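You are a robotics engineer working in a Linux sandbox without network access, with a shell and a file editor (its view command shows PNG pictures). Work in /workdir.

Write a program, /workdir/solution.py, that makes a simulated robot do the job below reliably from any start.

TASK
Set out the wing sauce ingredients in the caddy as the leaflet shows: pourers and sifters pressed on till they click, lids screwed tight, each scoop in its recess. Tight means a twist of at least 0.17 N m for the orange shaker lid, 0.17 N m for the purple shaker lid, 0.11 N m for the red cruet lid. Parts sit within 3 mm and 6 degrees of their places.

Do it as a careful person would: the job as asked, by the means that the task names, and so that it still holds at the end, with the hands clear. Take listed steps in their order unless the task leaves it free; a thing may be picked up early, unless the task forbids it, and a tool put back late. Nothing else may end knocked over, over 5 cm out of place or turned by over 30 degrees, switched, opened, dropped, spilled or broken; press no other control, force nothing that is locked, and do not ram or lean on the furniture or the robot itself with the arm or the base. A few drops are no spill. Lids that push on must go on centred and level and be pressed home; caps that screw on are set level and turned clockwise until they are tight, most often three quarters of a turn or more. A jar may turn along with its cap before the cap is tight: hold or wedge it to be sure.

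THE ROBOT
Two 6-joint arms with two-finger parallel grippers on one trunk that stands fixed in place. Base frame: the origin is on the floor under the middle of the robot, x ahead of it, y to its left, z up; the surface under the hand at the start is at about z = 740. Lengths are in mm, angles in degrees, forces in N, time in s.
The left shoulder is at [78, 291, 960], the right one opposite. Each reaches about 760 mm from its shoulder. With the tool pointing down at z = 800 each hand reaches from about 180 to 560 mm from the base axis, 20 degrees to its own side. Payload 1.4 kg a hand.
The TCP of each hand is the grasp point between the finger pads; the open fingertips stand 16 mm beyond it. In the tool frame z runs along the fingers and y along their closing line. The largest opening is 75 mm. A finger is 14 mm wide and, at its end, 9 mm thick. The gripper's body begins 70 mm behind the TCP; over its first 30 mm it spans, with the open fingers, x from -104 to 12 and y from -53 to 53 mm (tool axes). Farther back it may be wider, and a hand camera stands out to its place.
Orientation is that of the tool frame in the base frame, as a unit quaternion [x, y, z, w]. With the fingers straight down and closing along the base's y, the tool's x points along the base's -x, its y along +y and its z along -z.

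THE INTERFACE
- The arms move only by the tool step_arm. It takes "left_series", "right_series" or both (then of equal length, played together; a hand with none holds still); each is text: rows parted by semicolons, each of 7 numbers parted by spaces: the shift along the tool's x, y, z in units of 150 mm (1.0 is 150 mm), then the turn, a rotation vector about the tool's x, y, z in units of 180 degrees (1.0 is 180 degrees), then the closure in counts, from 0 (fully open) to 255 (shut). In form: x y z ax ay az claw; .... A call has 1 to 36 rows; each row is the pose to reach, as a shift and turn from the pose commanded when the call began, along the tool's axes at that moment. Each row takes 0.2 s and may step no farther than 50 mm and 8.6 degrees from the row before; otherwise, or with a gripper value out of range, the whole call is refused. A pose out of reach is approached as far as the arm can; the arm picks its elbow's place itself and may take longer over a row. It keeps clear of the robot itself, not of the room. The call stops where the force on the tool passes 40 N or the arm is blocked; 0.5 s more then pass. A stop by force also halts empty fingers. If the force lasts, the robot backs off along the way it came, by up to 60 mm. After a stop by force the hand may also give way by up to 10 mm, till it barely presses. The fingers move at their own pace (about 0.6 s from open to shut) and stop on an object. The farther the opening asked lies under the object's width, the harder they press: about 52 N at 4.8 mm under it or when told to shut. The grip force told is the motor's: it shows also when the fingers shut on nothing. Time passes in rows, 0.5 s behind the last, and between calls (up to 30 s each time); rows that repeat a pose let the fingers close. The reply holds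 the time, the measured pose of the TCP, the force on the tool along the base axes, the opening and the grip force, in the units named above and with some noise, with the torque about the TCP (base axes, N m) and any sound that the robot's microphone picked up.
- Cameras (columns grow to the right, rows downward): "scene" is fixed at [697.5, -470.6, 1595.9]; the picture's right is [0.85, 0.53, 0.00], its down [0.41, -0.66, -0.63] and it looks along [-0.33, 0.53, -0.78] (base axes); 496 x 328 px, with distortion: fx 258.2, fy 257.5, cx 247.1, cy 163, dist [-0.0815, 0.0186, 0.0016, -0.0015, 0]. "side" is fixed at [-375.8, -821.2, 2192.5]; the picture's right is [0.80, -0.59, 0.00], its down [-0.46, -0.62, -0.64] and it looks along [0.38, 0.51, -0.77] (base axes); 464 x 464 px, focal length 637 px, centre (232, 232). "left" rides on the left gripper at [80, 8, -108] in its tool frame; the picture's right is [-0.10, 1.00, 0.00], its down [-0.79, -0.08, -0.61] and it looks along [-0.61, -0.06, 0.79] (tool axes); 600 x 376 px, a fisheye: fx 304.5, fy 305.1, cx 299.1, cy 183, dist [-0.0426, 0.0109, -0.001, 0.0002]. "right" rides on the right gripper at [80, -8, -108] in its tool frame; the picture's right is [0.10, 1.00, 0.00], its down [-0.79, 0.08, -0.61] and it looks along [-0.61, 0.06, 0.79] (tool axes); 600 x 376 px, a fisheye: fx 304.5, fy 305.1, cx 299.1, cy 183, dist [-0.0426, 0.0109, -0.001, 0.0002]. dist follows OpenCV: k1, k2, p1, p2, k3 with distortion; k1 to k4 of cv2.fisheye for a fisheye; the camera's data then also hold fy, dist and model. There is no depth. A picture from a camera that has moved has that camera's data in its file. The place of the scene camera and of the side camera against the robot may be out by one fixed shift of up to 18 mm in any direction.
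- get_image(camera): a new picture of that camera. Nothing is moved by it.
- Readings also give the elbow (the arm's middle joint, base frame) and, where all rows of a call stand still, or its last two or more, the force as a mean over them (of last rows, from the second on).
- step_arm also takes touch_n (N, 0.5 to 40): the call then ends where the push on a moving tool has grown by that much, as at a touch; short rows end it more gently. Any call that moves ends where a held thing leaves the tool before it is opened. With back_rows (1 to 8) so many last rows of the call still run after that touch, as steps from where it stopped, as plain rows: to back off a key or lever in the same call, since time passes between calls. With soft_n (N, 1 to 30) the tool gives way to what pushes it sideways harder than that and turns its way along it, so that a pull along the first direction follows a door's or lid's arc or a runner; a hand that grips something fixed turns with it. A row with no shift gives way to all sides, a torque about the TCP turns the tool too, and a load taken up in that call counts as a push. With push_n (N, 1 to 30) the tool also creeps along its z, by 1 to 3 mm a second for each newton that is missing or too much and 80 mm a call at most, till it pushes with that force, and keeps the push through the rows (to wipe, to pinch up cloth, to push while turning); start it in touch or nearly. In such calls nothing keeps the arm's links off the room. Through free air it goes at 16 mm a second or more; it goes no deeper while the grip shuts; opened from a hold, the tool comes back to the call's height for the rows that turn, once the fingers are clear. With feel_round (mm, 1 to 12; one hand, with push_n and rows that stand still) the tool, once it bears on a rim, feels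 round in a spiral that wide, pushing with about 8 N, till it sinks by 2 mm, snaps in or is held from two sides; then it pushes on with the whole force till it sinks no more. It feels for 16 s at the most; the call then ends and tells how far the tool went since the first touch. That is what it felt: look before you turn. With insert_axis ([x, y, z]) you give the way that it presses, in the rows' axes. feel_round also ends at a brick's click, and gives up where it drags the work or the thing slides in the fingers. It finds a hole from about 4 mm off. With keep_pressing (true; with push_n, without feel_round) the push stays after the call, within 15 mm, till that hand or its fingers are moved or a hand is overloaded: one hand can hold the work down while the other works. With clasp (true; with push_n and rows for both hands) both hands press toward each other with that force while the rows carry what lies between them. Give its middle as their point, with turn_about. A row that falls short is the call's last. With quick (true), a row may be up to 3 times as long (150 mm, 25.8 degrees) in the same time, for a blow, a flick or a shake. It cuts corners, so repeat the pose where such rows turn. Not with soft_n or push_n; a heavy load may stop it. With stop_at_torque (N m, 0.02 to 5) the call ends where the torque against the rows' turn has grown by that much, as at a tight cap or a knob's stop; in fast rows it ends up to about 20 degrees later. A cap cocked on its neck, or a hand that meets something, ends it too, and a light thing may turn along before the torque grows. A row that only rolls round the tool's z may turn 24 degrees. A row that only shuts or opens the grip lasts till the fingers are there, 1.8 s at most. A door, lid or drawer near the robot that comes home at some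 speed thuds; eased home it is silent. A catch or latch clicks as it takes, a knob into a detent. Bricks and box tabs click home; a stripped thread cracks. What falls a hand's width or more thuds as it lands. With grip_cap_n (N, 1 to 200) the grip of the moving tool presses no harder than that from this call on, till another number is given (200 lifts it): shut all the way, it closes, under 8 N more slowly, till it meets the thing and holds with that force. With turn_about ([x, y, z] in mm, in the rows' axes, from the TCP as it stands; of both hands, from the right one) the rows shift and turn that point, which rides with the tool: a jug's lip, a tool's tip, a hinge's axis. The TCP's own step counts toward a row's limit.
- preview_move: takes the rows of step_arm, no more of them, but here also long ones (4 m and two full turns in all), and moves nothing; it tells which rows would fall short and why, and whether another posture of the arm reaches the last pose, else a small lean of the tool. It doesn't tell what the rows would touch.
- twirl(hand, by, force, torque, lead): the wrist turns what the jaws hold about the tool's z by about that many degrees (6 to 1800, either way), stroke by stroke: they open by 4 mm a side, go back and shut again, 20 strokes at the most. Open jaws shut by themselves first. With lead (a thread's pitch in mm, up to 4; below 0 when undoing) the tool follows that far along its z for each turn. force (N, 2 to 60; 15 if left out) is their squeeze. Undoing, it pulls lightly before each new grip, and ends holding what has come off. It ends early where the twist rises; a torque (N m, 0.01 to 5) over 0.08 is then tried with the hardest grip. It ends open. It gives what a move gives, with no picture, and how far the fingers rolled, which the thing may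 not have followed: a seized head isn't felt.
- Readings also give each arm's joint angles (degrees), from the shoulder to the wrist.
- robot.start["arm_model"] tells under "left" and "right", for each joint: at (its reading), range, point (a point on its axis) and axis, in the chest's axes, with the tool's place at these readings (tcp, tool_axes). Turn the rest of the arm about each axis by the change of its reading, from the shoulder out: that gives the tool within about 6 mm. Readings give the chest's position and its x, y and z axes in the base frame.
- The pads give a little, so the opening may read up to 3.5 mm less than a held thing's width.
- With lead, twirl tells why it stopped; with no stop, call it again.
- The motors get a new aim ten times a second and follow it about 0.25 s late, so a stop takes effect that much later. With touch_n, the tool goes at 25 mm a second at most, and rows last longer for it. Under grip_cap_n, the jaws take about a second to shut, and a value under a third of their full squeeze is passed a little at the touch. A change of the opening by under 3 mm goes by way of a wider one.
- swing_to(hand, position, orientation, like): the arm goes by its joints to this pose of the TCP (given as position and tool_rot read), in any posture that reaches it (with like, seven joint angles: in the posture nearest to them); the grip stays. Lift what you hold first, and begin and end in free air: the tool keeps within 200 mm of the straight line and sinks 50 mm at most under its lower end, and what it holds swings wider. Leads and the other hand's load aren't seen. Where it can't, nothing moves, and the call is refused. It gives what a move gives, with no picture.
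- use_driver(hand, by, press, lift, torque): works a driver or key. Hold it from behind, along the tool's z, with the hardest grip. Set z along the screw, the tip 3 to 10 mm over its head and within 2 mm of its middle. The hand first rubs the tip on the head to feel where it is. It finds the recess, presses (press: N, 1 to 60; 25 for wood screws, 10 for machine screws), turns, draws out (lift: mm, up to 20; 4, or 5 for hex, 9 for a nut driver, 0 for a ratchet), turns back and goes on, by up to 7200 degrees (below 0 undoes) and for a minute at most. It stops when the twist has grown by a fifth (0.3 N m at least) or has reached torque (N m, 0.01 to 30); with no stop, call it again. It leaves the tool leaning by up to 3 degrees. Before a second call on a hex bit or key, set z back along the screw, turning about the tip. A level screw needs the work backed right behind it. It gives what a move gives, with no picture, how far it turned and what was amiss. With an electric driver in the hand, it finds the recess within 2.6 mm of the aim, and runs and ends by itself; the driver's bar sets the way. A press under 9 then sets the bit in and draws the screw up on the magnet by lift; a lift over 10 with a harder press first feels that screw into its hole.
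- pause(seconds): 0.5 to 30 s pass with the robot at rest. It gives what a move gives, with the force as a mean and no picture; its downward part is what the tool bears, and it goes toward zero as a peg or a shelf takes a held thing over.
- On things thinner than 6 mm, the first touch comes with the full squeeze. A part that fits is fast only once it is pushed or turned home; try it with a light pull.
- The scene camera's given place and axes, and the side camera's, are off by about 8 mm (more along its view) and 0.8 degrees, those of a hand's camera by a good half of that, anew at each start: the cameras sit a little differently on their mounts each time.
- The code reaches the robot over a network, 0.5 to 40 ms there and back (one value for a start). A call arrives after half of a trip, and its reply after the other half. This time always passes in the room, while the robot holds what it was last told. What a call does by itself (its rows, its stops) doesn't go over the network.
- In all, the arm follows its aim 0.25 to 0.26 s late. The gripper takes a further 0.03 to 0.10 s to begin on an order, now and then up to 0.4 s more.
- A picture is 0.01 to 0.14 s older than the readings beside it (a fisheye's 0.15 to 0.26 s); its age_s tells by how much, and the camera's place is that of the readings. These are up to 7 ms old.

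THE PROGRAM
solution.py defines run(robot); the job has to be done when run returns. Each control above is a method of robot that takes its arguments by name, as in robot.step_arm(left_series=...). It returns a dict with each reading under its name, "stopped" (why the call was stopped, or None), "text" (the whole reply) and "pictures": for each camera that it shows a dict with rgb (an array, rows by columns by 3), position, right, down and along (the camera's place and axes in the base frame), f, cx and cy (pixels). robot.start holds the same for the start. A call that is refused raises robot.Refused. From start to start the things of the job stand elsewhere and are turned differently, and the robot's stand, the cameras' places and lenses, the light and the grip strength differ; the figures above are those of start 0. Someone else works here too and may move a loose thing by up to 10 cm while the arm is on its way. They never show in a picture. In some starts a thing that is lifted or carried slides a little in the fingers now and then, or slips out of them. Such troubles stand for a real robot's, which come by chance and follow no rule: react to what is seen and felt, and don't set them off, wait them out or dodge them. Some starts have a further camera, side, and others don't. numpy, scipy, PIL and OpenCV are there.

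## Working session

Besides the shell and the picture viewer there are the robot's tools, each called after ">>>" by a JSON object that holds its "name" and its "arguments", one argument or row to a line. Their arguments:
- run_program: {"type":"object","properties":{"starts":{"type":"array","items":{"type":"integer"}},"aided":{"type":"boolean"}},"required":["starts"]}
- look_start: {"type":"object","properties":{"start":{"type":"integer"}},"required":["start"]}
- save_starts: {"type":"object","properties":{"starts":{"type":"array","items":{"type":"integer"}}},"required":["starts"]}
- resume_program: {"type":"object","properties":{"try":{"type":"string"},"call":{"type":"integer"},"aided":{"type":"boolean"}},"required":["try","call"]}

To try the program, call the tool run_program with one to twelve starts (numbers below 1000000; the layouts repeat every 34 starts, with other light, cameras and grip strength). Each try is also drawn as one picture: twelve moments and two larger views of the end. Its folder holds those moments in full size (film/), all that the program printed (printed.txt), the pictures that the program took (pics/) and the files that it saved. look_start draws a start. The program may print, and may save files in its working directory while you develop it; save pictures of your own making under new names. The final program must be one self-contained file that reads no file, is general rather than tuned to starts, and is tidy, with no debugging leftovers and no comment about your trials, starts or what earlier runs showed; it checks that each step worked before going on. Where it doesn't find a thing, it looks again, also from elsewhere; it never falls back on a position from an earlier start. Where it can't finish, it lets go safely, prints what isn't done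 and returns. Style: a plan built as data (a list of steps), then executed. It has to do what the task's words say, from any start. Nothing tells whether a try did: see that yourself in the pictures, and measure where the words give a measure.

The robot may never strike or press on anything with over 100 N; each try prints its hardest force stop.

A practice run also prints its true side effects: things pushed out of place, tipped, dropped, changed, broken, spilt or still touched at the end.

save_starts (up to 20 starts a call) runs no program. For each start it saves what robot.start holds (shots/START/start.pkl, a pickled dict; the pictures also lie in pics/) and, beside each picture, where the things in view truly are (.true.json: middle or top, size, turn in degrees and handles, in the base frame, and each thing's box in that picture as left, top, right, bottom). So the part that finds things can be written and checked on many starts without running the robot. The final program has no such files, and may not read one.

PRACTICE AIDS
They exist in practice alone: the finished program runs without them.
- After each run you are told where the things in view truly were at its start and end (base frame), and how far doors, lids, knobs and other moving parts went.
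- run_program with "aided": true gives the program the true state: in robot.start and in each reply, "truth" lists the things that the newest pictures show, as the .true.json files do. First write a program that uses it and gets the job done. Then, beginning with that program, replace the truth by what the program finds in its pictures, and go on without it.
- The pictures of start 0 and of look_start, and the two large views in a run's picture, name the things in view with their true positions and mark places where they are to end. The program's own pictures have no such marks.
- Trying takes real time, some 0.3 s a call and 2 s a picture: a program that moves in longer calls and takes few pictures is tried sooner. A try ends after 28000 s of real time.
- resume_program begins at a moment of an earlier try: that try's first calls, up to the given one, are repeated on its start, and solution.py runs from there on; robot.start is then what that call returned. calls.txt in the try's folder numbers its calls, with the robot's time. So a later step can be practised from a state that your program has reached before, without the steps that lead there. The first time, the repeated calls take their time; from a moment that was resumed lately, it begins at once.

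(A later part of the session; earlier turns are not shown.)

```bash
cd /workdir; cat src/02_shapes.py src/02t_things.py src/03_calibration.py
```

```text
# ---------------------------------------------------------------------------- shapes


@dataclass(frozen=True)
class Block:
    """An upright prism with rounded corners; its foot is narrower all round by taper. With a wall, it is hollow."""
    width: float
    depth: float
    corner: float
    low: float
    high: float
    x: float = 0.0
    y: float = 0.0
    taper: float = 0.0
    wall: float = 0.0

    def distance(self, points):
        """Signed distance of points from the block."""
        height = points[..., 2]
        over_x = np.abs(points[..., 0] - self.x) - self.width / 2 + self.corner
        over_y = np.abs(points[..., 1] - self.y) - self.depth / 2 + self.corner
        side = np.hypot(np.maximum(over_x, 0), np.maximum(over_y, 0)) - self.corner
        side += np.minimum(np.maximum(over_x, over_y), 0)
        if self.taper:
            side += self.taper * np.clip((self.high - height) / (self.high - self.low), 0, 1)
        if self.wall:
            side = np.abs(side + self.wall / 2) - self.wall / 2
        level = np.maximum(self.low - height, height - self.high)
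        return np.hypot(np.maximum(side, 0), np.maximum(level, 0)) + np.minimum(np.maximum(side, level), 0)

    def outline(self, count):
        """Points spread evenly round the top face, and their outward normals."""
        a, b = self.width / 2 - self.corner, self.depth / 2 - self.corner
        arc = np.pi / 2 * self.corner + 1e-6
        marks = np.cumsum([0, 2 * b, arc, 2 * a, arc, 2 * b, arc, 2 * a, arc]) + 1e-9 * np.arange(9)
        way = (np.arange(count) + 0.5) / count * marks[-1]
        angle = np.interp(way, marks, np.pi / 2 * np.array([0, 0, 1, 1, 2, 2, 3, 3, 4]))
        normal = np.stack([np.cos(angle), np.sin(angle), 0 * angle], -1)
        core = np.stack([np.interp(way, marks, a * np.array([1, 1, 1, -1, -1, -1, -1, 1, 1])) + self.x,
                         np.interp(way, marks, b * np.array([-1, 1, 1, 1, 1, -1, -1, -1, -1])) + self.y,
                         np.full(count, self.high)], -1)
        return core + self.corner * normal, normal

    def rim(self, count, step=(0, 0, 0), weight=1.0):
        places, normal = self.outline(count)
        return Edges.of(places, np.cross(UP, normal), -normal, step, weight)

    def foot(self, count, eye, step=(0, 0, 0), weight=1.0):
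        """The part of the lower edge that faces the eye."""
        places, normal = self.outline(count)
        places = places - self.taper * normal - (self.high - self.low) * UP
        return Edges.of(places, np.cross(UP, normal), -normal, step, weight)[self.facing(count, eye) > 0]

    def facing(self, count, eye):
        places, normal = self.outline(count)
        return ((eye - places) * (normal - UP * self.taper / (self.high - self.low))).sum(1)

    def limbs(self, count, eye, step=(0, 0, 0), weight=1.0):
        """The upright edges of the silhouette."""
        places, normal = self.outline(120)
        facing = self.facing(120, eye) > 0
        turning = np.flatnonzero(facing != np.roll(facing, 1))
        down = -self.taper * normal[turning] - (self.high - self.low) * UP
        part = np.linspace(0.12, 0.88, count)[:, None, None]
        return Edges.of((places[turning] + part * down).reshape(-1, 3), np.tile(unit(down), (count, 1)),
                        np.tile(-normal[turning], (count, 1)), step, weight)

    def crosses(self, eye, points, margin=0.0, beyond=False):
        """Whether the block lies between the eye and each point (or on the ray behind it)."""
        way = points - eye
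        rise = np.where(np.abs(way[:, 2]) < 1e-6, 1e-6, way[:, 2])
        ends = (np.array([[self.low - margin], [self.high + margin]]) - eye[2]) / rise
        near, far = np.clip(np.sort(ends, 0), *((1, 3) if beyond else (0, 1)))
        part = near + np.linspace(0.02, 0.98, 10)[:, None] * (far - near)
        return (far > near) & (self.distance(eye + part[..., None] * way).min(0) < margin)


def disc(diameter, low, high, **more):
    return Block(diameter, diameter, diameter / 2, low, high, **more)


def square(side, corner, low, high, **more):
    return Block(side, side, corner, low, high, **more)


# The caddy's frame: origin under its middle, x along the row of wells, y toward the wells.
DECK_Z, RIM_Z, STEP_Y, WELL_Y, LABEL_Y, BOWL_Y, FOOT_Y = 18.0, 33.8, 40.0, 74.2, 31.3, -1.8, -95.8
COLUMNS = (-125.9, -63.9, -2.9, 63.1, 129.1)
CADDY_BLOCKS = (Block(324, 220, 0, 0, DECK_Z), Block(324, 70, 0, 0, RIM_Z, y=75))
WELLS = tuple(square(side, corner, 0, RIM_Z, x=x, y=WELL_Y) for x, side, corner in
              zip(COLUMNS, (43.6, 48.7, 43.9, 52.7, 46.8), (21.8, 24.35, 7, 7, 7)))
LABELS = tuple(Block(56.6, 13.8, 0, 0, DECK_Z, x=x, y=LABEL_Y) for x in COLUMNS)
LABEL_STEPS = ((-1, -0.3, 0.5), (-1, -0.2, 0), (-0.5, -1, -0.5), (-1, -0.9, 0.3), (-0.5, -1, -0.5))
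RECESSES = tuple(disc(size, 0, DECK_Z, x=x, y=y) for x, bowl in zip(COLUMNS[1:], (33.4, 24.5, 29.2, 40.8))
                 for size, y in ((bowl, BOWL_Y), (12.0, FOOT_Y)))
DARKER = (-1, -1, -0.6)


def caddy_edges(eye):
    parts = [label.rim(28, step) for label, step in zip(LABELS, LABEL_STEPS)]
    parts += [well.rim(28, DARKER) for well in WELLS]
    parts += [recess.rim(18 if recess.width > 20 else 10, DARKER) for recess in RECESSES]
    deck = CADDY_BLOCKS[0].rim(90, weight=0.5)
    parts += [deck[deck.places[:, 1] < STEP_Y], CADDY_BLOCKS[1].rim(70, weight=0.5)]
    edges = Edges.join(parts)
    return edges[(edges.places[:, 2] > DECK_Z) | ~CADDY_BLOCKS[1].crosses(eye, edges.places, 0.7)]


# A finger's outline in the tool's frame, y counted outward from its pad.
FINGER_FRONT = np.array([[6.5, 2.3, 15.45], [7.05, 6.45, -10.7], [7.5, 23.15, -52.45]])
FINGER_BACK = np.array([[-7.0, 0, 15.5], [-17.7, 0, 3.3], [-52.9, 1.7, -40.0]])
FINGER_ROOT = np.array([[9, 0, -62], [9, 25, -62], [-70, 0, -62], [-70, 25, -62], [-20, 23, -48]])


def on_finger(points, side, opening):
    return (points + [-0.5, opening / 2, -3.4]) * [1, side, 1]


def finger_edges(opening):
    parts = []
    for side in (-1, 1):
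        front, back = on_finger(FINGER_FRONT, side, opening), on_finger(FINGER_BACK, side, opening)
        for line, count, inward in ((front[:2], 12, -side), (front[1:], 14, -side), (back[:2], 5, side),
                                    (back[1:], 17, side)):
            places = line[0] + np.linspace(0.1, 0.8 if inward == side else 0.9, count)[:, None] * (line[1] - line[0])
            parts.append(Edges.of(places, unit(line[1] - line[0]), (0, inward, 0), (-1, -1, -1)))
        tip = on_finger(np.array([[7.0, 0.7, 15.7]]), side, opening)
        parts.append(Edges.of(tip, (0, 1, 0), (0, 0, -1), (-1, -1, -1), 4.0))
    return Edges.join(parts)


def gripper_hulls(opening):
    """Corner points of the convex pieces of the gripper that its camera sees."""
    front, back = FINGER_FRONT, FINGER_BACK
    pieces = [np.vstack([front[:2], back[:2], [[7, 0, 16], [7, 0, -11], [-29, 0, -11]]]),
              np.vstack([front[1:], back[2:], FINGER_ROOT, [[7, 0, -11], [-29, 0, -11]]])]
    hulls = [on_finger(piece, side, opening) for piece in pieces for side in (-1, 1)]
    bar = np.array([[x, y, z] for x in (9, -20) for y in (-40, 25) for z in (-60, -70)])
    body = np.array([[x, y, z] for x in (12, -60) for y in (-54, 54) for z in (-70, -95)])
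    return hulls + [on_finger(bar, -1, opening), body]

# ---------------------------------------------------------------------------- things

TILTS = (-20, -10, 0, 10, 20, 26, 32, 37, 41, 45, 48, 52, 57, 62, 67)
HIGH_TILTS = (0, 20, 37, 45, 48, 52, 57, 62)
RIGHTING_TILTS = (-45, -40, -35, -30, -25, 45, 50, 55, 60, 65)
ALL_ROUND = tuple(range(0, 360, 10))


@dataclass(frozen=True)
class Grip:
    """A place to hold a thing by: the point under the fingertips, the width there, and how the tool may stand."""
    point: tuple
    width: float
    headings: tuple = ALL_ROUND
    tilts: tuple = TILTS
    cost: float = 0.0


@dataclass(frozen=True)
class Kind:
    """What is known of a thing beforehand. Its frame has its origin under its upright axis.

    drawn lists blocks, the one of its colour first, each with the weights of its rim, its sides and its foot.
    colour is a logarithm, taken against the caddy's bamboo. period is the turn after which it looks the same.
    righting is the grip by which it can be stood up when it has fallen over.
    """
    name: str
    family: str
    colour: tuple
    drawn: tuple
    solids: tuple
    grips: tuple
    righting: Grip = None
    period: float = 0.0
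    weight: float = 0.0

    @property
    def top(self):
        return max(block.high for block in self.solids)

    def edges(self, eye):
        parts = []
        for block, rim, sides, foot in self.drawn:
            around = 4 * int(np.clip((block.width + block.depth) / 7, 3, 11))
            upward = int(np.clip((block.high - block.low) / 4 + 1, 2, 10))
            parts += [block.rim(around, weight=rim), block.limbs(upward, eye, weight=sides),
                      block.foot(around, eye, weight=foot)]
        edges = Edges.join(parts)
        edges = edges[edges.weight > 0]
        for block in self.solids if self.family in ("pourer", "scoop") else ():
            edges = edges[~block.crosses(eye, edges.places, -0.7)]
        return edges

    @property
    def lying(self):
        """Its frame when it lies on its side, with the middle of its coloured part over the origin."""
        body = self.drawn[0][0]
        return pose(rx(90), (0, (body.low + body.high) / 2, self.righting.width / 2))

    def lying_outline(self):
        """The level edges that it shows from above when it lies."""
        edges = self.edges(apply(inverse(self.lying), 400 * UP))
        places, along = apply(self.lying, edges.places), rotate(rx(90), edges.along)
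        shown = (np.abs(along[:, 2]) < 0.7) & (places[:, 2] > self.lying[2, 3] - 4)
        places[:, 2] = 8 * np.round(places[:, 2] / 8)
        return Edges.of(places, along, unit(np.cross(UP, along)), weight=edges.weight)[shown]

    def rims(self, only_round):
        return Edges.join([block.rim(40, weight=rim) for block, rim, _, _ in self.drawn
                           if rim == 1 and (block.depth == 2 * block.corner or not only_round)])


def cruet(name, colour, weight, side, corner, neck, heights):
    fill, shoulder_z, neck_z, top = heights
    drawn = ((square(side - 3.6, corner - 1.8, 5, fill), 1, 1, 0.6), (disc(neck, neck_z, top - 0.7), 1, 1, 1),
             (disc(neck - 4.5, 0, top), 0.4, 0, 0))
    solids = (square(side, corner, 0, shoulder_z), disc(neck, shoulder_z, neck_z, taper=(neck - side) / 2),
              disc(neck, neck_z, top))
    period = 0 if 2 * corner == side else 90
    righting = Grip((0, 0, 48), side, ALL_ROUND[::9 if period else 1], RIGHTING_TILTS)
    return Kind(name, "bottle", colour, drawn, solids, (Grip((0, 0, neck_z + 2), neck),), righting, period, weight)


def shaker(name, colour, weight, side, mouth, fill, top):
    ring = disc(mouth + 6.5, top - 15.6, top - 7.6)
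    drawn = ((square(side - 4.3, 0.235 * side - 2, 7, fill), 1, 1, 0.6), (disc(mouth, top - 8, top - 0.5), 1, 1, 0),
             (disc(mouth - 3, 0, top + 1), 0.6, 0, 0), (ring, 0.5, 1, 1))
    solids = (square(side, 9, 0, top - 22), ring, disc(mouth, 0, top))
    righting = Grip((0, 0, 40), side, ALL_ROUND[::9], RIGHTING_TILTS)
    return Kind(name, "bottle", colour, drawn, solids, (Grip((0, 0, top - 14), ring.width),), righting, 90, weight)


def pourer(name, colour, size):
    collar, spout, lip = disc(size, 0, 13.8), disc(11.9, 14, 27, taper=-1.8), disc(13.9, 27.5, 29)
    drawn = ((collar, 1, 1, 1), (spout, 0, 1, 0), (lip, 1, 0, 0), (disc(10.3, 0, 29), 1, 0, 0))
    grips = (Grip((0, 0, 2.5), size), Grip((0, 0, 16.5), 14.3, tilts=HIGH_TILTS, cost=1.5))
    righting = Grip((0, 0, 1.5), size, tilts=RIGHTING_TILTS)
    return Kind(name, "pourer", colour, drawn, (collar, disc(13, 14, 29)), grips, righting)


def cap(name, family, colour, size, top, grip_low):
    body = disc(size, 0, top)
    grips = (Grip((0, 0, grip_low), size), Grip((0, 0, top - 6), size, tilts=HIGH_TILTS, cost=1.5))
    return Kind(name, family, colour, ((body, 1, 1, 1),), (body,), grips[:1 + (family == "lid")])


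def scoop(name, size, top):
    bowl, peg = disc(size, 0, top, taper=2.8), disc(8.2, 0, 10, y=FOOT_Y - BOWL_Y)
    start, end = size / 2 + 9.2, 102.3
    handle = Block(13, end - start, 4, 10.3, 15.1, y=-(end + start) / 2)
    neck = Block(9, 12, 0, top - 4, top - 0.5, y=-size / 2 - 5)
    grips = tuple(Grip((0, -along, 7.0), 13, (90, -90)) for along in (start + 9, start + 24, 76))
    slanted = tuple(90 + lean + back for lean in (-45, -30, -15, 0, 15, 30, 45) for back in (0, 180))
    return Kind(name, "scoop", (-2.45, -2.1, -0.9), ((bowl, 1, 1, 1), (handle, 1, 0, 1), (peg, 0, 1, 0.6)),
                (bowl, handle, peg, neck), grips + (Grip((0, 0, top - 5), size, slanted, cost=1.2),), period=360)


KINDS = {kind.name: kind for kind in (
    cruet("soy cruet", (-0.95, -0.75, -0.25), 2.2, 41, 20.5, 19.0, (77.5, 84, 100.2, 122)),
    cruet("vinegar cruet", (0.27, 0.5, 0.8), 2.5, 46.2, 23.1, 24.7, (77.7, 84, 100.4, 126)),
    cruet("maple cruet", (0.0, -0.2, -0.22), 3.7, 44.4, 9.8, 22.9, (85.3, 92, 108, 128)),
    shaker("ginger shaker", (-0.03, 0.1, 0.27), 1.5, 41.8, 28.4, 62.0, 88),
    shaker("garlic shaker", (0.13, 0.4, 0.82), 1.8, 50.9, 36.2, 68.4, 94),
    pourer("blue pourer", (-1.7, -0.9, 0.1), 25.3), pourer("beige pourer", (0.0, 0.1, 0.35), 31.5),
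    cap("yellow sifter", "sifter", (0.1, 0.2, -0.4), 34.6, 8.6, 1.5),
    cap("white sifter", "sifter", (0.2, 0.4, 0.9), 42.6, 8.6, 1.5),
    cap("red cruet lid", "lid", (0.0, -1.0, -0.5), 30.2, 17.0, 4),
    cap("orange shaker lid", "lid", (0.1, -0.2, -0.9), 42.3, 19.3, 5),
    cap("purple shaker lid", "lid", (-0.5, -0.6, 0.5), 50.4, 19.3, 5),
    scoop("half teaspoon scoop", 22.2, 11.8), scoop("teaspoon scoop", 27.7, 13.0),
    scoop("half tablespoon scoop", 31.6, 15.0), scoop("tablespoon scoop", 39.6, 19.0))}

TRAY_RIM, TRAY_FLOOR = Block(320, 240, 16, 0, 12, wall=3), Block(320, 240, 16, 0, 4)
CARD_LEAN, CARD_WIDTH, CARD_HEIGHT = 29.5, 425.0, 304.0
PALER, BLUER = (-0.3, 0.3, 1), (-1, 0, 1)


def tray_edges(eye):
    """A tray's silhouette."""
    return Edges.join([TRAY_RIM.rim(140, BLUER)[TRAY_RIM.facing(140, eye) <= 0], TRAY_RIM.foot(140, eye, BLUER)])


def leaflet_edges(eye):
    """The leaflet's frame has its origin in the middle of its foot, and x toward its back."""
    part, slope, sideways = np.linspace(0.03, 0.97, 30)[:, None], ry(CARD_LEAN) @ UP, np.array([0, 1.0, 0])
    return Edges.join([Edges.of((part - 0.5) * CARD_WIDTH * sideways, sideways, slope, PALER)]
                      + [Edges.of(side * CARD_WIDTH / 2 * sideways + part * CARD_HEIGHT * slope, slope, -side * sideways)
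                         for side in (-1, 1)])
# ---------------------------------------------------------------------------- calibration

# How the true arm may differ from its readings: (count, deviation) of each kind of error.
ARM_ERRORS = {"base_shift": (3, 5.0), "base_lean": (2, 0.8), "zero": (6, 2.0), "sag": (3, 0.8), "slack": (6, 0.12),
              "length": (3, 0.7), "lens_shift": (3, 4.0), "lens_turn": (3, 0.35), "drift": (6, 0.07)}
ERROR_SIGMA = np.concatenate([[sigma] * count for count, sigma in ARM_ERRORS.values()])
ERROR_SPLITS = np.cumsum([count for count, _ in ARM_ERRORS.values()])[:-1]


def true_camera(hand, q, play, errors):
    """Where a hand's camera truly is at these joint readings; play is the side each gear lies on."""
    e, side = dict(zip(ARM_ERRORS, np.split(errors, ERROR_SPLITS, -1))), SIDE[hand]
    tool, chain = forward(hand, q)
    elbow, wrist, gripper = (norm((place - chain[..., 0, :])[..., :2])
                             for place in (chain[..., 1, :], chain[..., 2, :], apply(tool, (-44, 0, -110))))
    elbow = elbow * np.sign(q[..., 1])
    levers = np.stack([(gripper + 0.9 * wrist + 1.2 * elbow) / 1000, (gripper + 0.9 * wrist - 1.9 * elbow) / 500,
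                       (gripper - wrist) / 100], -1)
    q = q + e["zero"] + e["slack"] * play + e["drift"]
    q[..., 1:4] += e["sag"] * levers
    rot = rx(e["base_lean"][..., 0]) @ ry(e["base_lean"][..., 1]) @ rz(-side * q[..., 0])
    place = shoulder(hand) + e["base_shift"] + rot @ [20.0, 0, 0]
    for k, (angle, link) in enumerate(((q[..., 1], UPPER_ARM), (q[..., 2] - 90, FOREARM), (q[..., 3] - 90, WRIST))):
        rot = rot @ ry(angle)
        place = place + rot @ link + e["length"][..., k:k + 1] * (rot @ unit(np.array(link)))
    rot = rot @ rx(side * (q[..., 4] - 90)) @ rz(side * q[..., 5])
    return pose(rot @ DOWN, place + rot @ HAND) @ nominal_mount(hand) @ pose(turn(e["lens_turn"]), e["lens_shift"])


class Calibration:
    """A Kalman filter over both arms' errors and the caddy's place, fed by pictures of the caddy."""

    def __init__(self):
        size = len(ERROR_SIGMA)
        self.part = {hand: slice(k * size, (k + 1) * size) for k, hand in enumerate(SIDE)}
        self.sigma = np.r_[ERROR_SIGMA, ERROR_SIGMA, 300.0, 300.0, 90.0]
        self.state, self.covariance = np.zeros(len(self.sigma)), np.diag(self.sigma ** 2)
        self.mount = {hand: nominal_mount(hand) for hand in SIDE}
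        self.last = {}

    @staticmethod
    def _caddy(state):
        return pose(rz(state[..., -1]), np.stack([state[..., -3], state[..., -2], TABLE_Z + 0 * state[..., -1]], -1))

    @property
    def caddy(self):
        return self._caddy(self.state)

    def camera(self, hand, q, play):
        return true_camera(hand, q, play, self.state[self.part[hand]])

    def tool(self, hand, q, play):
        return self.camera(hand, q, play) @ inverse(self.mount[hand])

    def travel(self, hand, q):
        """The small errors that no model explains fade and come anew as the arm moves."""
        moved = np.abs(q - self.last.get(hand, q))
        keep = np.exp(-moved / 8 - norm(moved) / 40)
        drift = np.arange(self.part[hand].stop - 6, self.part[hand].stop)
        self.state[drift] *= keep
        self.covariance[drift] *= keep[:, None]
        self.covariance[:, drift] *= keep
        self.covariance[drift, drift] += (1 - keep ** 2) * self.sigma[drift] ** 2 + 0.01 ** 2
        self.last[hand] = q

    def loosen(self, shift_by, turn_by):
        """The caddy may have moved by about this much."""
        self.covariance = self.covariance + np.diag(np.r_[0 * self.sigma[3:], shift_by, shift_by, turn_by] ** 2)

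    def _view(self, shot, around):
        """The caddy in the camera's frame at a state, and how its twist goes with the state."""
        states = around + np.vstack([np.zeros(len(around)), 1e-3 * np.eye(len(around))])
        views = inverse(true_camera(shot.hand, shot.joints, shot.play, states[:, self.part[shot.hand]]))
        views = views @ self._caddy(states)
        return views[0], twist(inverse(views[0]) @ views[1:]).T / 1e-3

    def expect(self, shot):
        self.travel(shot.hand, shot.joints)
        view, slope = self._view(shot, self.state)
        return view, slope @ self.covariance @ slope.T

    def update(self, shot, fit, around=None):
        self.travel(shot.hand, shot.joints)
        around = self.state if around is None else around
        view, slope = self._view(shot, around)
        miss = twist(inverse(view) @ fit.frame) - slope @ (self.state - around)
        noise = 2 * np.linalg.inv(fit.information + 1e-4 * np.eye(6))
        gain = self.covariance @ slope.T @ np.linalg.inv(slope @ self.covariance @ slope.T + noise)
        self.state = self.state + gain @ miss
        self.covariance = self.covariance - gain @ slope @ self.covariance
        self.covariance = (self.covariance + self.covariance.T) / 2

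    def start_over(self, sightings):
        """Solves anew from (shot, fit) pairs, however far the arms are out."""
        caddy = sightings[0][0].camera @ sightings[0][1].frame
        around = np.r_[np.zeros(len(self.sigma) - 3), caddy[:2, 3], yaw_of(caddy)]
        for _ in range(3):
            self.state = np.r_[np.zeros(len(around) - 3), around[-3:]]
            self.covariance, self.last = np.diag(self.sigma ** 2), {}
            for shot, fit in sightings:
                self.update(shot, fit, around)
            around = self.state


def cover_gripper(shot, mount, margin=2.5):
    """Marks the pixels that the hand's own gripper covers."""
    shot.clear = shot.lit.astype(np.uint8)
    part = np.linspace(0, 1, 5)[:, None, None, None]
    for hull in gripper_hulls(shot.opening):
        points = (hull[:, None] + part * (hull[None] - hull[:, None])).reshape(-1, 3)
        corners = cv2.convexHull(np.round(8 * shot.project(apply(inverse(mount), points))).astype(np.int32))
        cv2.fillConvexPoly(shot.clear, corners, 0, shift=3)
        cv2.polylines(shot.clear, [corners], True, 0, int(2 * margin), shift=3)


def find_mount(shots):
    """The camera's true place on the gripper, from the fingers' outlines in some of its pictures."""
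    nominal, total, moment = nominal_mount(shots[0].hand), np.zeros((6, 6)), np.zeros(6)
    sigma = np.array([5, 4, 5, 0.3, 0.3, 0.3])
    shots = [copy(shot) for shot in shots]
    for shot in shots:
        shot.clear = shot.lit.astype(np.uint8)
    fits = [locate(shot, lambda eye: finger_edges(shot.opening), inverse(nominal), sigma) for shot in shots]
    best = max(fit.support for fit in fits)
    for fit in fits:
        if fit.support > best - 0.12:
            total += fit.information
            moment += fit.information @ twist(nominal @ fit.frame)
    return inverse(from_twist(np.linalg.solve(total + 1e-6 * np.eye(6), moment))) @ nominal


def find_caddy(shot, hidden=None):
    """Looks for the caddy anywhere in a picture, even before the arm is calibrated."""
    grid, best = Grid((60, -270), (830, 500), 3.0), None
    edges = caddy_edges(np.array([0, 0, 1000.0]))
    hints = [hint for error in (-44, -22, 0, 22, 44)
             for hint in sweep(shot, edges, grid, TABLE_Z + error, np.arange(0, 360, 4), 1.5, 3)]
    for _, frame in sorted(hints, key=lambda hint: -hint[0])[:6]:
        frame = inverse(shot.camera) @ frame
        ray = unit(inverse(frame)[:3, 3])
        covariance = np.diag(np.square([4, 4, 4, 3, 3, 2.0]))
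        covariance[:3, :3] += 15 ** 2 * np.outer(ray, ray)
        for part in (1, 0.5, 0.2):
            fit = locate(shot, caddy_edges, frame, part * covariance, hidden)
            frame = fit.frame
        if fit.seen > 0.35 and (best is None or fit.support > best.support):
            best = fit
        if best is not None and best.support > 0.72:
            break
    return best if best is not None and best.support > 0.6 else None
```

```bash
cd /workdir; cat src/04_arm.py src/05_planning.py
```

```text
# ---------------------------------------------------------------------------- arms

CALL_ROWS = 36
STIFFNESS = np.radians([80.0, 80.0, 80.0, 10.0, 10.0, 10.0])
FRICTION = np.array([0.13, 0.28, 0.22, 0.16, 0.16, 0.16])
GRIP_POINT = np.array([0.0, 0.0, 9.0])


class Setback(Exception):
    """Something did not go as planned."""


class Impasse(Setback):
    """A setback that another try is unlikely to mend."""


class Arm:
    """Moves one arm. Poses are true ones: the calibration turns them into readings and back.

    The joints are soft springs, so the commands lead them by what friction, the load and any
    wanted push ask for.
    """

    def __init__(self, robot, hand, calibration):
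        self.robot, self.hand, self.calibration = robot, hand, calibration
        self.closure, self.weight, self.heard, self.stop, self.moved = 0, 0.0, "", None, False
        self.play, self.joints = np.zeros(6), None
        self.read(robot.start)
        self.command = self.joints
        self.lens = Shot(robot.start["pictures"][hand], hand)
        cover_gripper(self.lens, nominal_mount(hand))

    def read(self, reply):
        hand = self.hand
        reading = pose(Rotation.from_quat(reply[hand + "_tool_rot"]).as_matrix(), reply[hand + "_position"])
        self.opening = reply[hand + "_width"]
        self.force = np.array(reply.get(hand + "_mean force", reply[hand + "_contact_force"]), float)
        self.moment = np.array(reply[hand + "_moment"], float)
        self.heard += str(reply.get("heard", ""))
        self.pass_through(joints_for(hand, reading))

    def pass_through(self, joints):
        """Keeps track of the side of its play on which each gear lies."""
        if self.joints is not None:
            self.play = np.clip(self.play + (joints - self.joints) / 0.25, -1, 1)
        self.joints = joints

    @property
    def tool(self):
        return self.calibration.tool(self.hand, self.joints, self.play)

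    @property
    def push(self):
        """How hard the tool, or what it holds, bears down."""
        return self.force[2] + self.weight

    def joints_at(self, tools):
        """What the motors read when the tool is truly at these poses."""
        wanted = joints = joints_for(self.hand, tools)
        for _ in range(4):
            play = np.clip(self.play + (joints - self.joints) / 0.25, -1, 1)
            found = joints_for(self.hand, self.calibration.tool(self.hand, joints, play))
            joints = joints + np.nan_to_num(wanted - found)
        if not ((joints > JOINT_LOW + [0, 0, 17, 0, 0, 0]) & (joints < JOINT_HIGH)).all():
            raise Setback("a pose is out of reach")
        return joints

    def lead(self, joints, push=0.0):
        """The lead that carries the load and bears down by push."""
        tools = forward(self.hand, joints[..., None, :] + np.vstack([np.zeros(6), 1e-3 * np.eye(6)]))[0]
        heights = apply(tools, GRIP_POINT)[..., 2] / 1000
        return (heights[..., 1:] - heights[..., :1]) * (self.weight - push) / np.radians(1e-3) / STIFFNESS

    def send(self, rows):
        """Runs through rows of joint commands; tells whether all of them were run."""
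        rows = np.clip(rows, JOINT_LOW, JOINT_HIGH)
        for first in range(0, len(rows), CALL_ROWS):
            part = rows[first:first + CALL_ROWS]
            steps = twist(inverse(forward(self.hand, self.command)[0]) @ forward(self.hand, part)[0])
            series = "; ".join(" ".join(f"{v:.6f}" for v in step / np.repeat([150, 180], 3)) + f" {self.closure}"
                               for step in steps)
            try:
                reply = self.robot.step_arm(**{self.hand + "_series": series})
            except self.robot.Refused as refusal:
                raise Setback(str(refusal)) from refusal
            short = [key for key in reply if key.startswith(self.hand + " hand out")]
            self.stop = reply["stopped"] or (short[0] if short else None)
            self.read(reply)
            self.command, self.moved = part[-1], True
            if self.stop:
                self.command = self.joints + (0 if "measured" in self.stop else self.lead(self.joints))
                return False
        return True

    def pace(self, rows, speed, start):
        """Rows along a way through the joints: at most speed mm a second, eased at both ends."""
        rows = np.vstack([start, rows])
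        tools = forward(self.hand, rows)[0]
        steps = twist(inverse(tools[:-1]) @ tools[1:])
        turning = min(7.0, 1.5 + speed / 25)
        lengths = np.max([norm(steps[:, :3]) / (0.2 * speed), norm(steps[:, 3:]) / turning,
                          np.abs(np.diff(rows, axis=0)).max(1) / 10], 0)
        way = np.r_[0, np.cumsum(lengths + 1e-6)]
        count = int(np.ceil(way[-1] + min(2, way[-1])))
        shares = np.minimum(np.minimum(np.arange(1, count + 1), np.arange(count, 0, -1)), 3)
        marks = way[-1] * np.cumsum(shares) / shares.sum()
        return np.stack([np.interp(marks, way, column) for column in rows.T], -1)

    def drive(self, way, speed, push=0.0, rest=0):
        """Takes the joints along a way; push is reached during its first rows."""
        way = self.pace(way, speed, self.joints)
        rub, rubs = np.zeros(6), []
        for step in np.diff(np.vstack([self.joints, way]), axis=0):
            rub = np.clip(rub + step / 0.08, -1, 1)
            rubs.append(rub)
        leads, before = self.lead(way, push), self.command - self.joints
        blend = np.minimum(np.arange(1, len(way) + 1) / min(len(way), 3), 1)[:, None]
        rows = np.vstack([self.command, way + before + blend * (leads - before) + FRICTION * rubs])
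        tools = forward(self.hand, rows)[0]
        strides = twist(inverse(tools[:-1]) @ tools[1:])
        counts = np.ceil(np.maximum(norm(strides[:, :3]) / 46, norm(strides[:, 3:]) / 8) + 1e-9).astype(int)
        rows = np.vstack([np.linspace(a, b, n + 1)[1:] for a, b, n in zip(rows, rows[1:], counts)] + [rows[-1]] * rest)
        play = self.play
        whole = self.send(rows)
        if whole and len(way) > 8:
            for step in np.diff(way, axis=0):
                play = np.clip(play + step / 0.25, -1, 1)
            self.play = play
        return whole

    def move(self, tools, speed=200.0):
        """Through free air; learns from where the arm came to rest."""
        way = self.joints_at(tools)
        if not self.drive(way, speed, rest=2):
            raise Setback(self.stop)
        miss = self.joints - way[-1]
        off = forward(self.hand, self.joints)[0][:3, 3] - forward(self.hand, way[-1])[0][:3, 3]
        pressed = (self.force + self.weight * UP) @ unit(off)
        if abs(self.push) > 5 or (norm(off) > 6 and pressed > 4):
            raise Setback("the hand met something")
        self.command = self.command + np.clip(miss - 0.65 * np.clip(miss, -0.4, 0.4), -1.5, 1.5)

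    def slide(self, tool, speed=80.0):
        self.move(between(self.tool, tool, 8), speed)

    def bear(self, tool, push, speed=30.0):
        """Toward a pose at which the tool is to bear on something."""
        return self.drive(self.joints_at(between(self.tool, tool, 4)), speed, push, rest=3)

    def settle(self, tool, within=0.8, point=GRIP_POINT, tries=6):
        """Comes to a pose; what counts is how far a point of the tool's frame is off, sideways above all."""
        for _ in range(tries):
            if norm((apply(self.tool, point) - apply(tool, point)) * [1, 1, 0.6]) < within:
                break
            self.slide(tool, 50)

    def stir(self, tool, pivot, radius, swing):
        """Rubs round a pose in a widening spiral, swinging about an upright, so that a part finds its hole."""
        count = np.arange(1, 37)
        growth = (0.25 + 0.75 * count / 32) * (count <= 32)
        circles = rotate(rz(45 * count), [radius, 0, 0]) * growth[:, None]
        turns = rz(swing * growth * np.sin(count * np.pi / 6.4))
        way = self.joints_at(pose(turns, pivot + circles) @ shift(*-pivot) @ tool)
        self.send(way + self.lead(way, 2.0))

    def strength(self):
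        """The hardest push that the wrist can give here before the arm counts as blocked."""
        return 11.0 / np.abs(self.lead(self.joints, self.weight + 1.0)[3:5]).max()

    def aim_fingers(self, width):
        """The fingers go to this opening with the next move."""
        self.closure = int(np.clip(round(255 * (1 - width / 75)), 0, 255))

    def grip(self, width):
        self.aim_fingers(width)
        self.send(np.tile(self.command, (4, 1)))

    def grasp(self, width):
        """Shuts the fingers; tells whether they stop on something of this width."""
        self.grip(0)
        return -5 < self.opening - width < 2.5

    def come_to_rest(self):
        for _ in range(4):
            before = self.tool
            self.read(self.robot.pause(seconds=0.5))
            if norm(twist(inverse(before) @ self.tool)) < 1.0:
                break

    def look(self):
        self.come_to_rest()
        shot = Shot(self.robot.get_image(camera=self.hand)["pictures"][self.hand], self.hand, self.opening)
        self.pass_through(shot.joints)
        shot.play = self.play
        shot.camera = self.calibration.camera(self.hand, shot.joints, shot.play)
        cover_gripper(shot, self.calibration.mount[self.hand])
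        return shot
# ---------------------------------------------------------------------------- planning

# The hand as balls (x, y, z, radius) in the tool's frame; a finger's y counts from its pad.
FINGER_BALLS = np.array([[2.5, 4.5, 11.3, 4.5], [-2.5, 4.5, 11.3, 4.5], [2.5, 4.5, 3, 4.5], [-11, 4.5, 0, 4.5],
                         [2.5, 5, -7, 5], [-9, 5, -9, 5], [-20, 5, -11, 5], [0, 6, -20, 7], [-14, 6, -21, 7],
                         [-28, 6, -23, 7], [-2, 8, -34, 9], [-20, 8, -35, 9], [-37, 8, -37, 9], [-4, 12, -53, 12],
                         [-26, 12, -53, 12], [-48, 12, -53, 12], [-66, 12, -60, 12]])
BODY_BALLS = np.array([[x, y, -79, 15] for x in (-2, -30, -60, -90) for y in (-40, -13, 13, 40)]
                      + [[-44, 0, z, 31] for z in (-115, -150, -180)] + [[x, 0, -122, 11] for x in (15, 35, 55)]
                      + [[87, 0, -118, 24]])
NO_LOAD = np.zeros((0, 4))
ROBOT_BLOCKS = (Block(400, 910, 0, 0, PLATE_Z, x=PLATE_X - 200), disc(90, 0, 1700), disc(134, 0, 1020, x=60, y=300),
                disc(134, 0, 1020, x=60, y=-300))
PLAN_LOW, PLAN_HIGH = JOINT_LOW + [8, 8, 26, 7, 10, 8], JOINT_HIGH - [8, 8, 17, 7, 10, 8]


def hand_balls(opening, more=NO_LOAD):
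    finger = np.vstack([FINGER_BALLS, more]) + [0, opening / 2, 0, 0]
    return np.vstack([finger, finger * [1, -1, 1, 1], BODY_BALLS])


def block_balls(blocks, frame):
    """Balls that fill out a thing's blocks."""
    balls = []
    for block in blocks:
        radius = min(block.width, block.depth, block.high - block.low) / 2
        spans = (block.width, block.depth, block.high - block.low)
        ticks = [np.linspace(-1, 1, 1 + int(np.ceil((span - 2 * radius) / 16))) * (span / 2 - radius) for span in spans]
        places = np.stack(np.meshgrid(*ticks), -1).reshape(-1, 3) + [block.x, block.y, (block.low + block.high) / 2]
        balls.append(np.c_[apply(frame, places), np.full(len(places), radius)])
    return np.vstack(balls)


def reach_margin(hand, tools):
    """Degrees between the joints and their limits; negative where a pose is out of reach."""
    q = joints_for(hand, tools)
    return np.nan_to_num(np.minimum(q - PLAN_LOW, PLAN_HIGH - q).min(-1), nan=-99.0)


def clearance(hand, tools, balls, obstacles, far=40.0):
    """For each pose, the least distance from the arm to the obstacles, (frame, block) each."""
    shape, tools = tools.shape[:-2], tools.reshape(-1, 4, 4)
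    q = np.nan_to_num(joints_for(hand, tools))
    elbow, wrist, cuff = np.moveaxis(forward(hand, q)[1][:, 1:], 1, 0)
    motor = cuff + 62 * (rz(-SIDE[hand] * q[:, 0]) @ ry(q[:, 1:4].sum(1) - 180))[:, :, 0]
    limbs = np.stack([motor, wrist, 0.7 * wrist + 0.3 * elbow, 0.4 * wrist + 0.6 * elbow], 1)
    places = np.concatenate([apply(tools, balls[:, :3]), limbs], 1)
    radii, least = np.r_[balls[:, 3], 40, 40, 36, 36], np.full(len(tools), far)
    lowest = (places[..., 2] - radii).min(1)
    for frame, block in obstacles:
        back = inverse(frame)
        near = block.distance(apply(back, tools[:, :3, 3])) < 330
        if frame[2, 2] > 0.99:
            near &= lowest < frame[2, 3] + block.high + far
        if near.any():
            least[near] = np.minimum(least[near], (block.distance(apply(back, places[near])) - radii).min(1))
    return least.reshape(shape)


def body_clearance(calibration, hand, tools, opening, load=NO_LOAD):
    """The arm's distance from the robot's body, reckoned as its guard does: by the readings, with plump fingers."""
    wanted = np.nan_to_num(joints_for(hand, tools))
    readings = np.nan_to_num(2 * wanted - joints_for(hand, calibration.tool(hand, wanted, 0)))
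    balls = np.vstack([hand_balls(opening, [[-62, 11, -34, 18]]), load])
    return clearance(hand, forward(hand, readings)[0], balls, [(pose(), block) for block in ROBOT_BLOCKS])


def heading_of(tools):
    return np.degrees(np.arctan2(-tools[..., 0, 1], tools[..., 1, 1]))


def stance_of(hand, tools):
    """Tool poses as place, heading (from the arm's own bearing) and tilt."""
    heading, place = heading_of(tools), tools[..., :3, 3]
    tilt = np.degrees(np.arctan2((tools[..., :3, 2] * rz(heading)[..., 0]).sum(-1), -tools[..., 2, 2]))
    return np.concatenate([place, np.stack([wrap(heading - bearing(hand, place)), tilt], -1)], -1)


def tools_of(hand, stances):
    return tool_pose(stances[..., :3], stances[..., 3] + bearing(hand, stances[..., :3]), stances[..., 4])


class Roadmap:
    """Stances drawn by chance between two tool poses, for finding a free way from one to the other.

    gaps gives two clearances for each of many poses: from the room and from the robot's body. The
    bolder the map (0, 1, 2), the farther it strays and the closer it passes things.
    """
    SCALE = np.array([1, 1, 0.6, 1.5, 2.0])

    def __init__(self, hand, tools, gaps, keep_tilt, boldness):
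        self.hand, self.gaps, self.margin, self.verdicts = hand, gaps, 15 - 5 * boldness, {}
        self.ends = ends = stance_of(hand, tools)
        self.slants = twist(inverse(tools_of(hand, ends)) @ tools)
        self.at_ends = gaps(tools)[:, None] - [1 + boldness ** 3, 1 + boldness]
        self.least_reach = np.clip(reach_margin(hand, tools).min() - 1, -20, -2 * boldness)
        rng, count = np.random.default_rng(boldness), 260 * (1 + 2 * boldness)
        spread = np.array([90, 90, 60, 35, 0 if keep_tilt else 18]) * rng.uniform(0.1, 1.3 + boldness / 2, (count, 1))
        part = np.clip(rng.uniform(-0.2 * boldness, 1 + 0.2 * boldness, (count, 1)), 0, 1)
        loose = ends[0] + part * (ends[1] - ends[0]) + [0, 0, 50, 0, 0] + spread * rng.standard_normal((count, 5))
        nodes = np.vstack([ends + [0, 0, rise, 0, 0] for rise in (25, 50, 85, 120, 160)] + [loose])
        self.nodes = np.vstack([ends, nodes[self.free(nodes)][:110 + 40 * boldness]])

    def tools(self, stances):
        """The poses for these stances; near the ends they take on the slant of the closing line there."""
        from_ends = norm((stances[:, None] - self.ends) * self.SCALE) + 1e-6
        shares = np.maximum(1 - from_ends / 150, 0) * from_ends[:, ::-1] / from_ends.sum(1, keepdims=True)
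        return tools_of(self.hand, stances) @ from_twist(shares @ self.slants)

    def free(self, stances):
        from_ends, tools = norm((stances[:, None] - self.ends) * [1, 1, 0.3, 1.5, 2.0]), self.tools(stances)
        needed = np.minimum(self.margin, (self.at_ends + 0.2 * from_ends).min(-1))
        return (reach_margin(self.hand, tools) > self.least_reach) & (self.gaps(tools) > needed).all(0)

    def leg(self, first, second):
        start, end = self.nodes[[first, second]]
        return np.linspace(start, end, 2 + int(norm((end - start) * self.SCALE) / 8))[1:]

    def is_open(self, *pair):
        if pair not in self.verdicts:
            self.verdicts[pair] = self.free(self.leg(*pair)).all()
        return self.verdicts[pair]

    def straightened(self, way):
        corners = [0]
        while corners[-1] != 1:
            corners.append(next(node for node in way[::-1] if self.is_open(corners[-1], node)))
        return self.tools(np.vstack([self.leg(*pair) for pair in zip(corners, corners[1:])]))

    def route(self):
        """Tool poses on a free way; None without one."""
        costs, way = (norm((self.nodes[:, None] - self.nodes) * self.SCALE) + 25) ** 1.5, [0, 1]
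        for _ in range(500):
            blocked = next((pair for pair in zip(way, way[1:]) if not self.is_open(*pair)), None)
            if blocked is None:
                return self.straightened(way)
            costs[blocked] = costs[blocked[::-1]] = np.inf
            lengths, before = dijkstra(costs, indices=1, return_predecessors=True)
            if not np.isfinite(lengths[0]):
                break
            way = [0]
            while way[-1] != 1:
                way.append(before[way[-1]])
        return None
```

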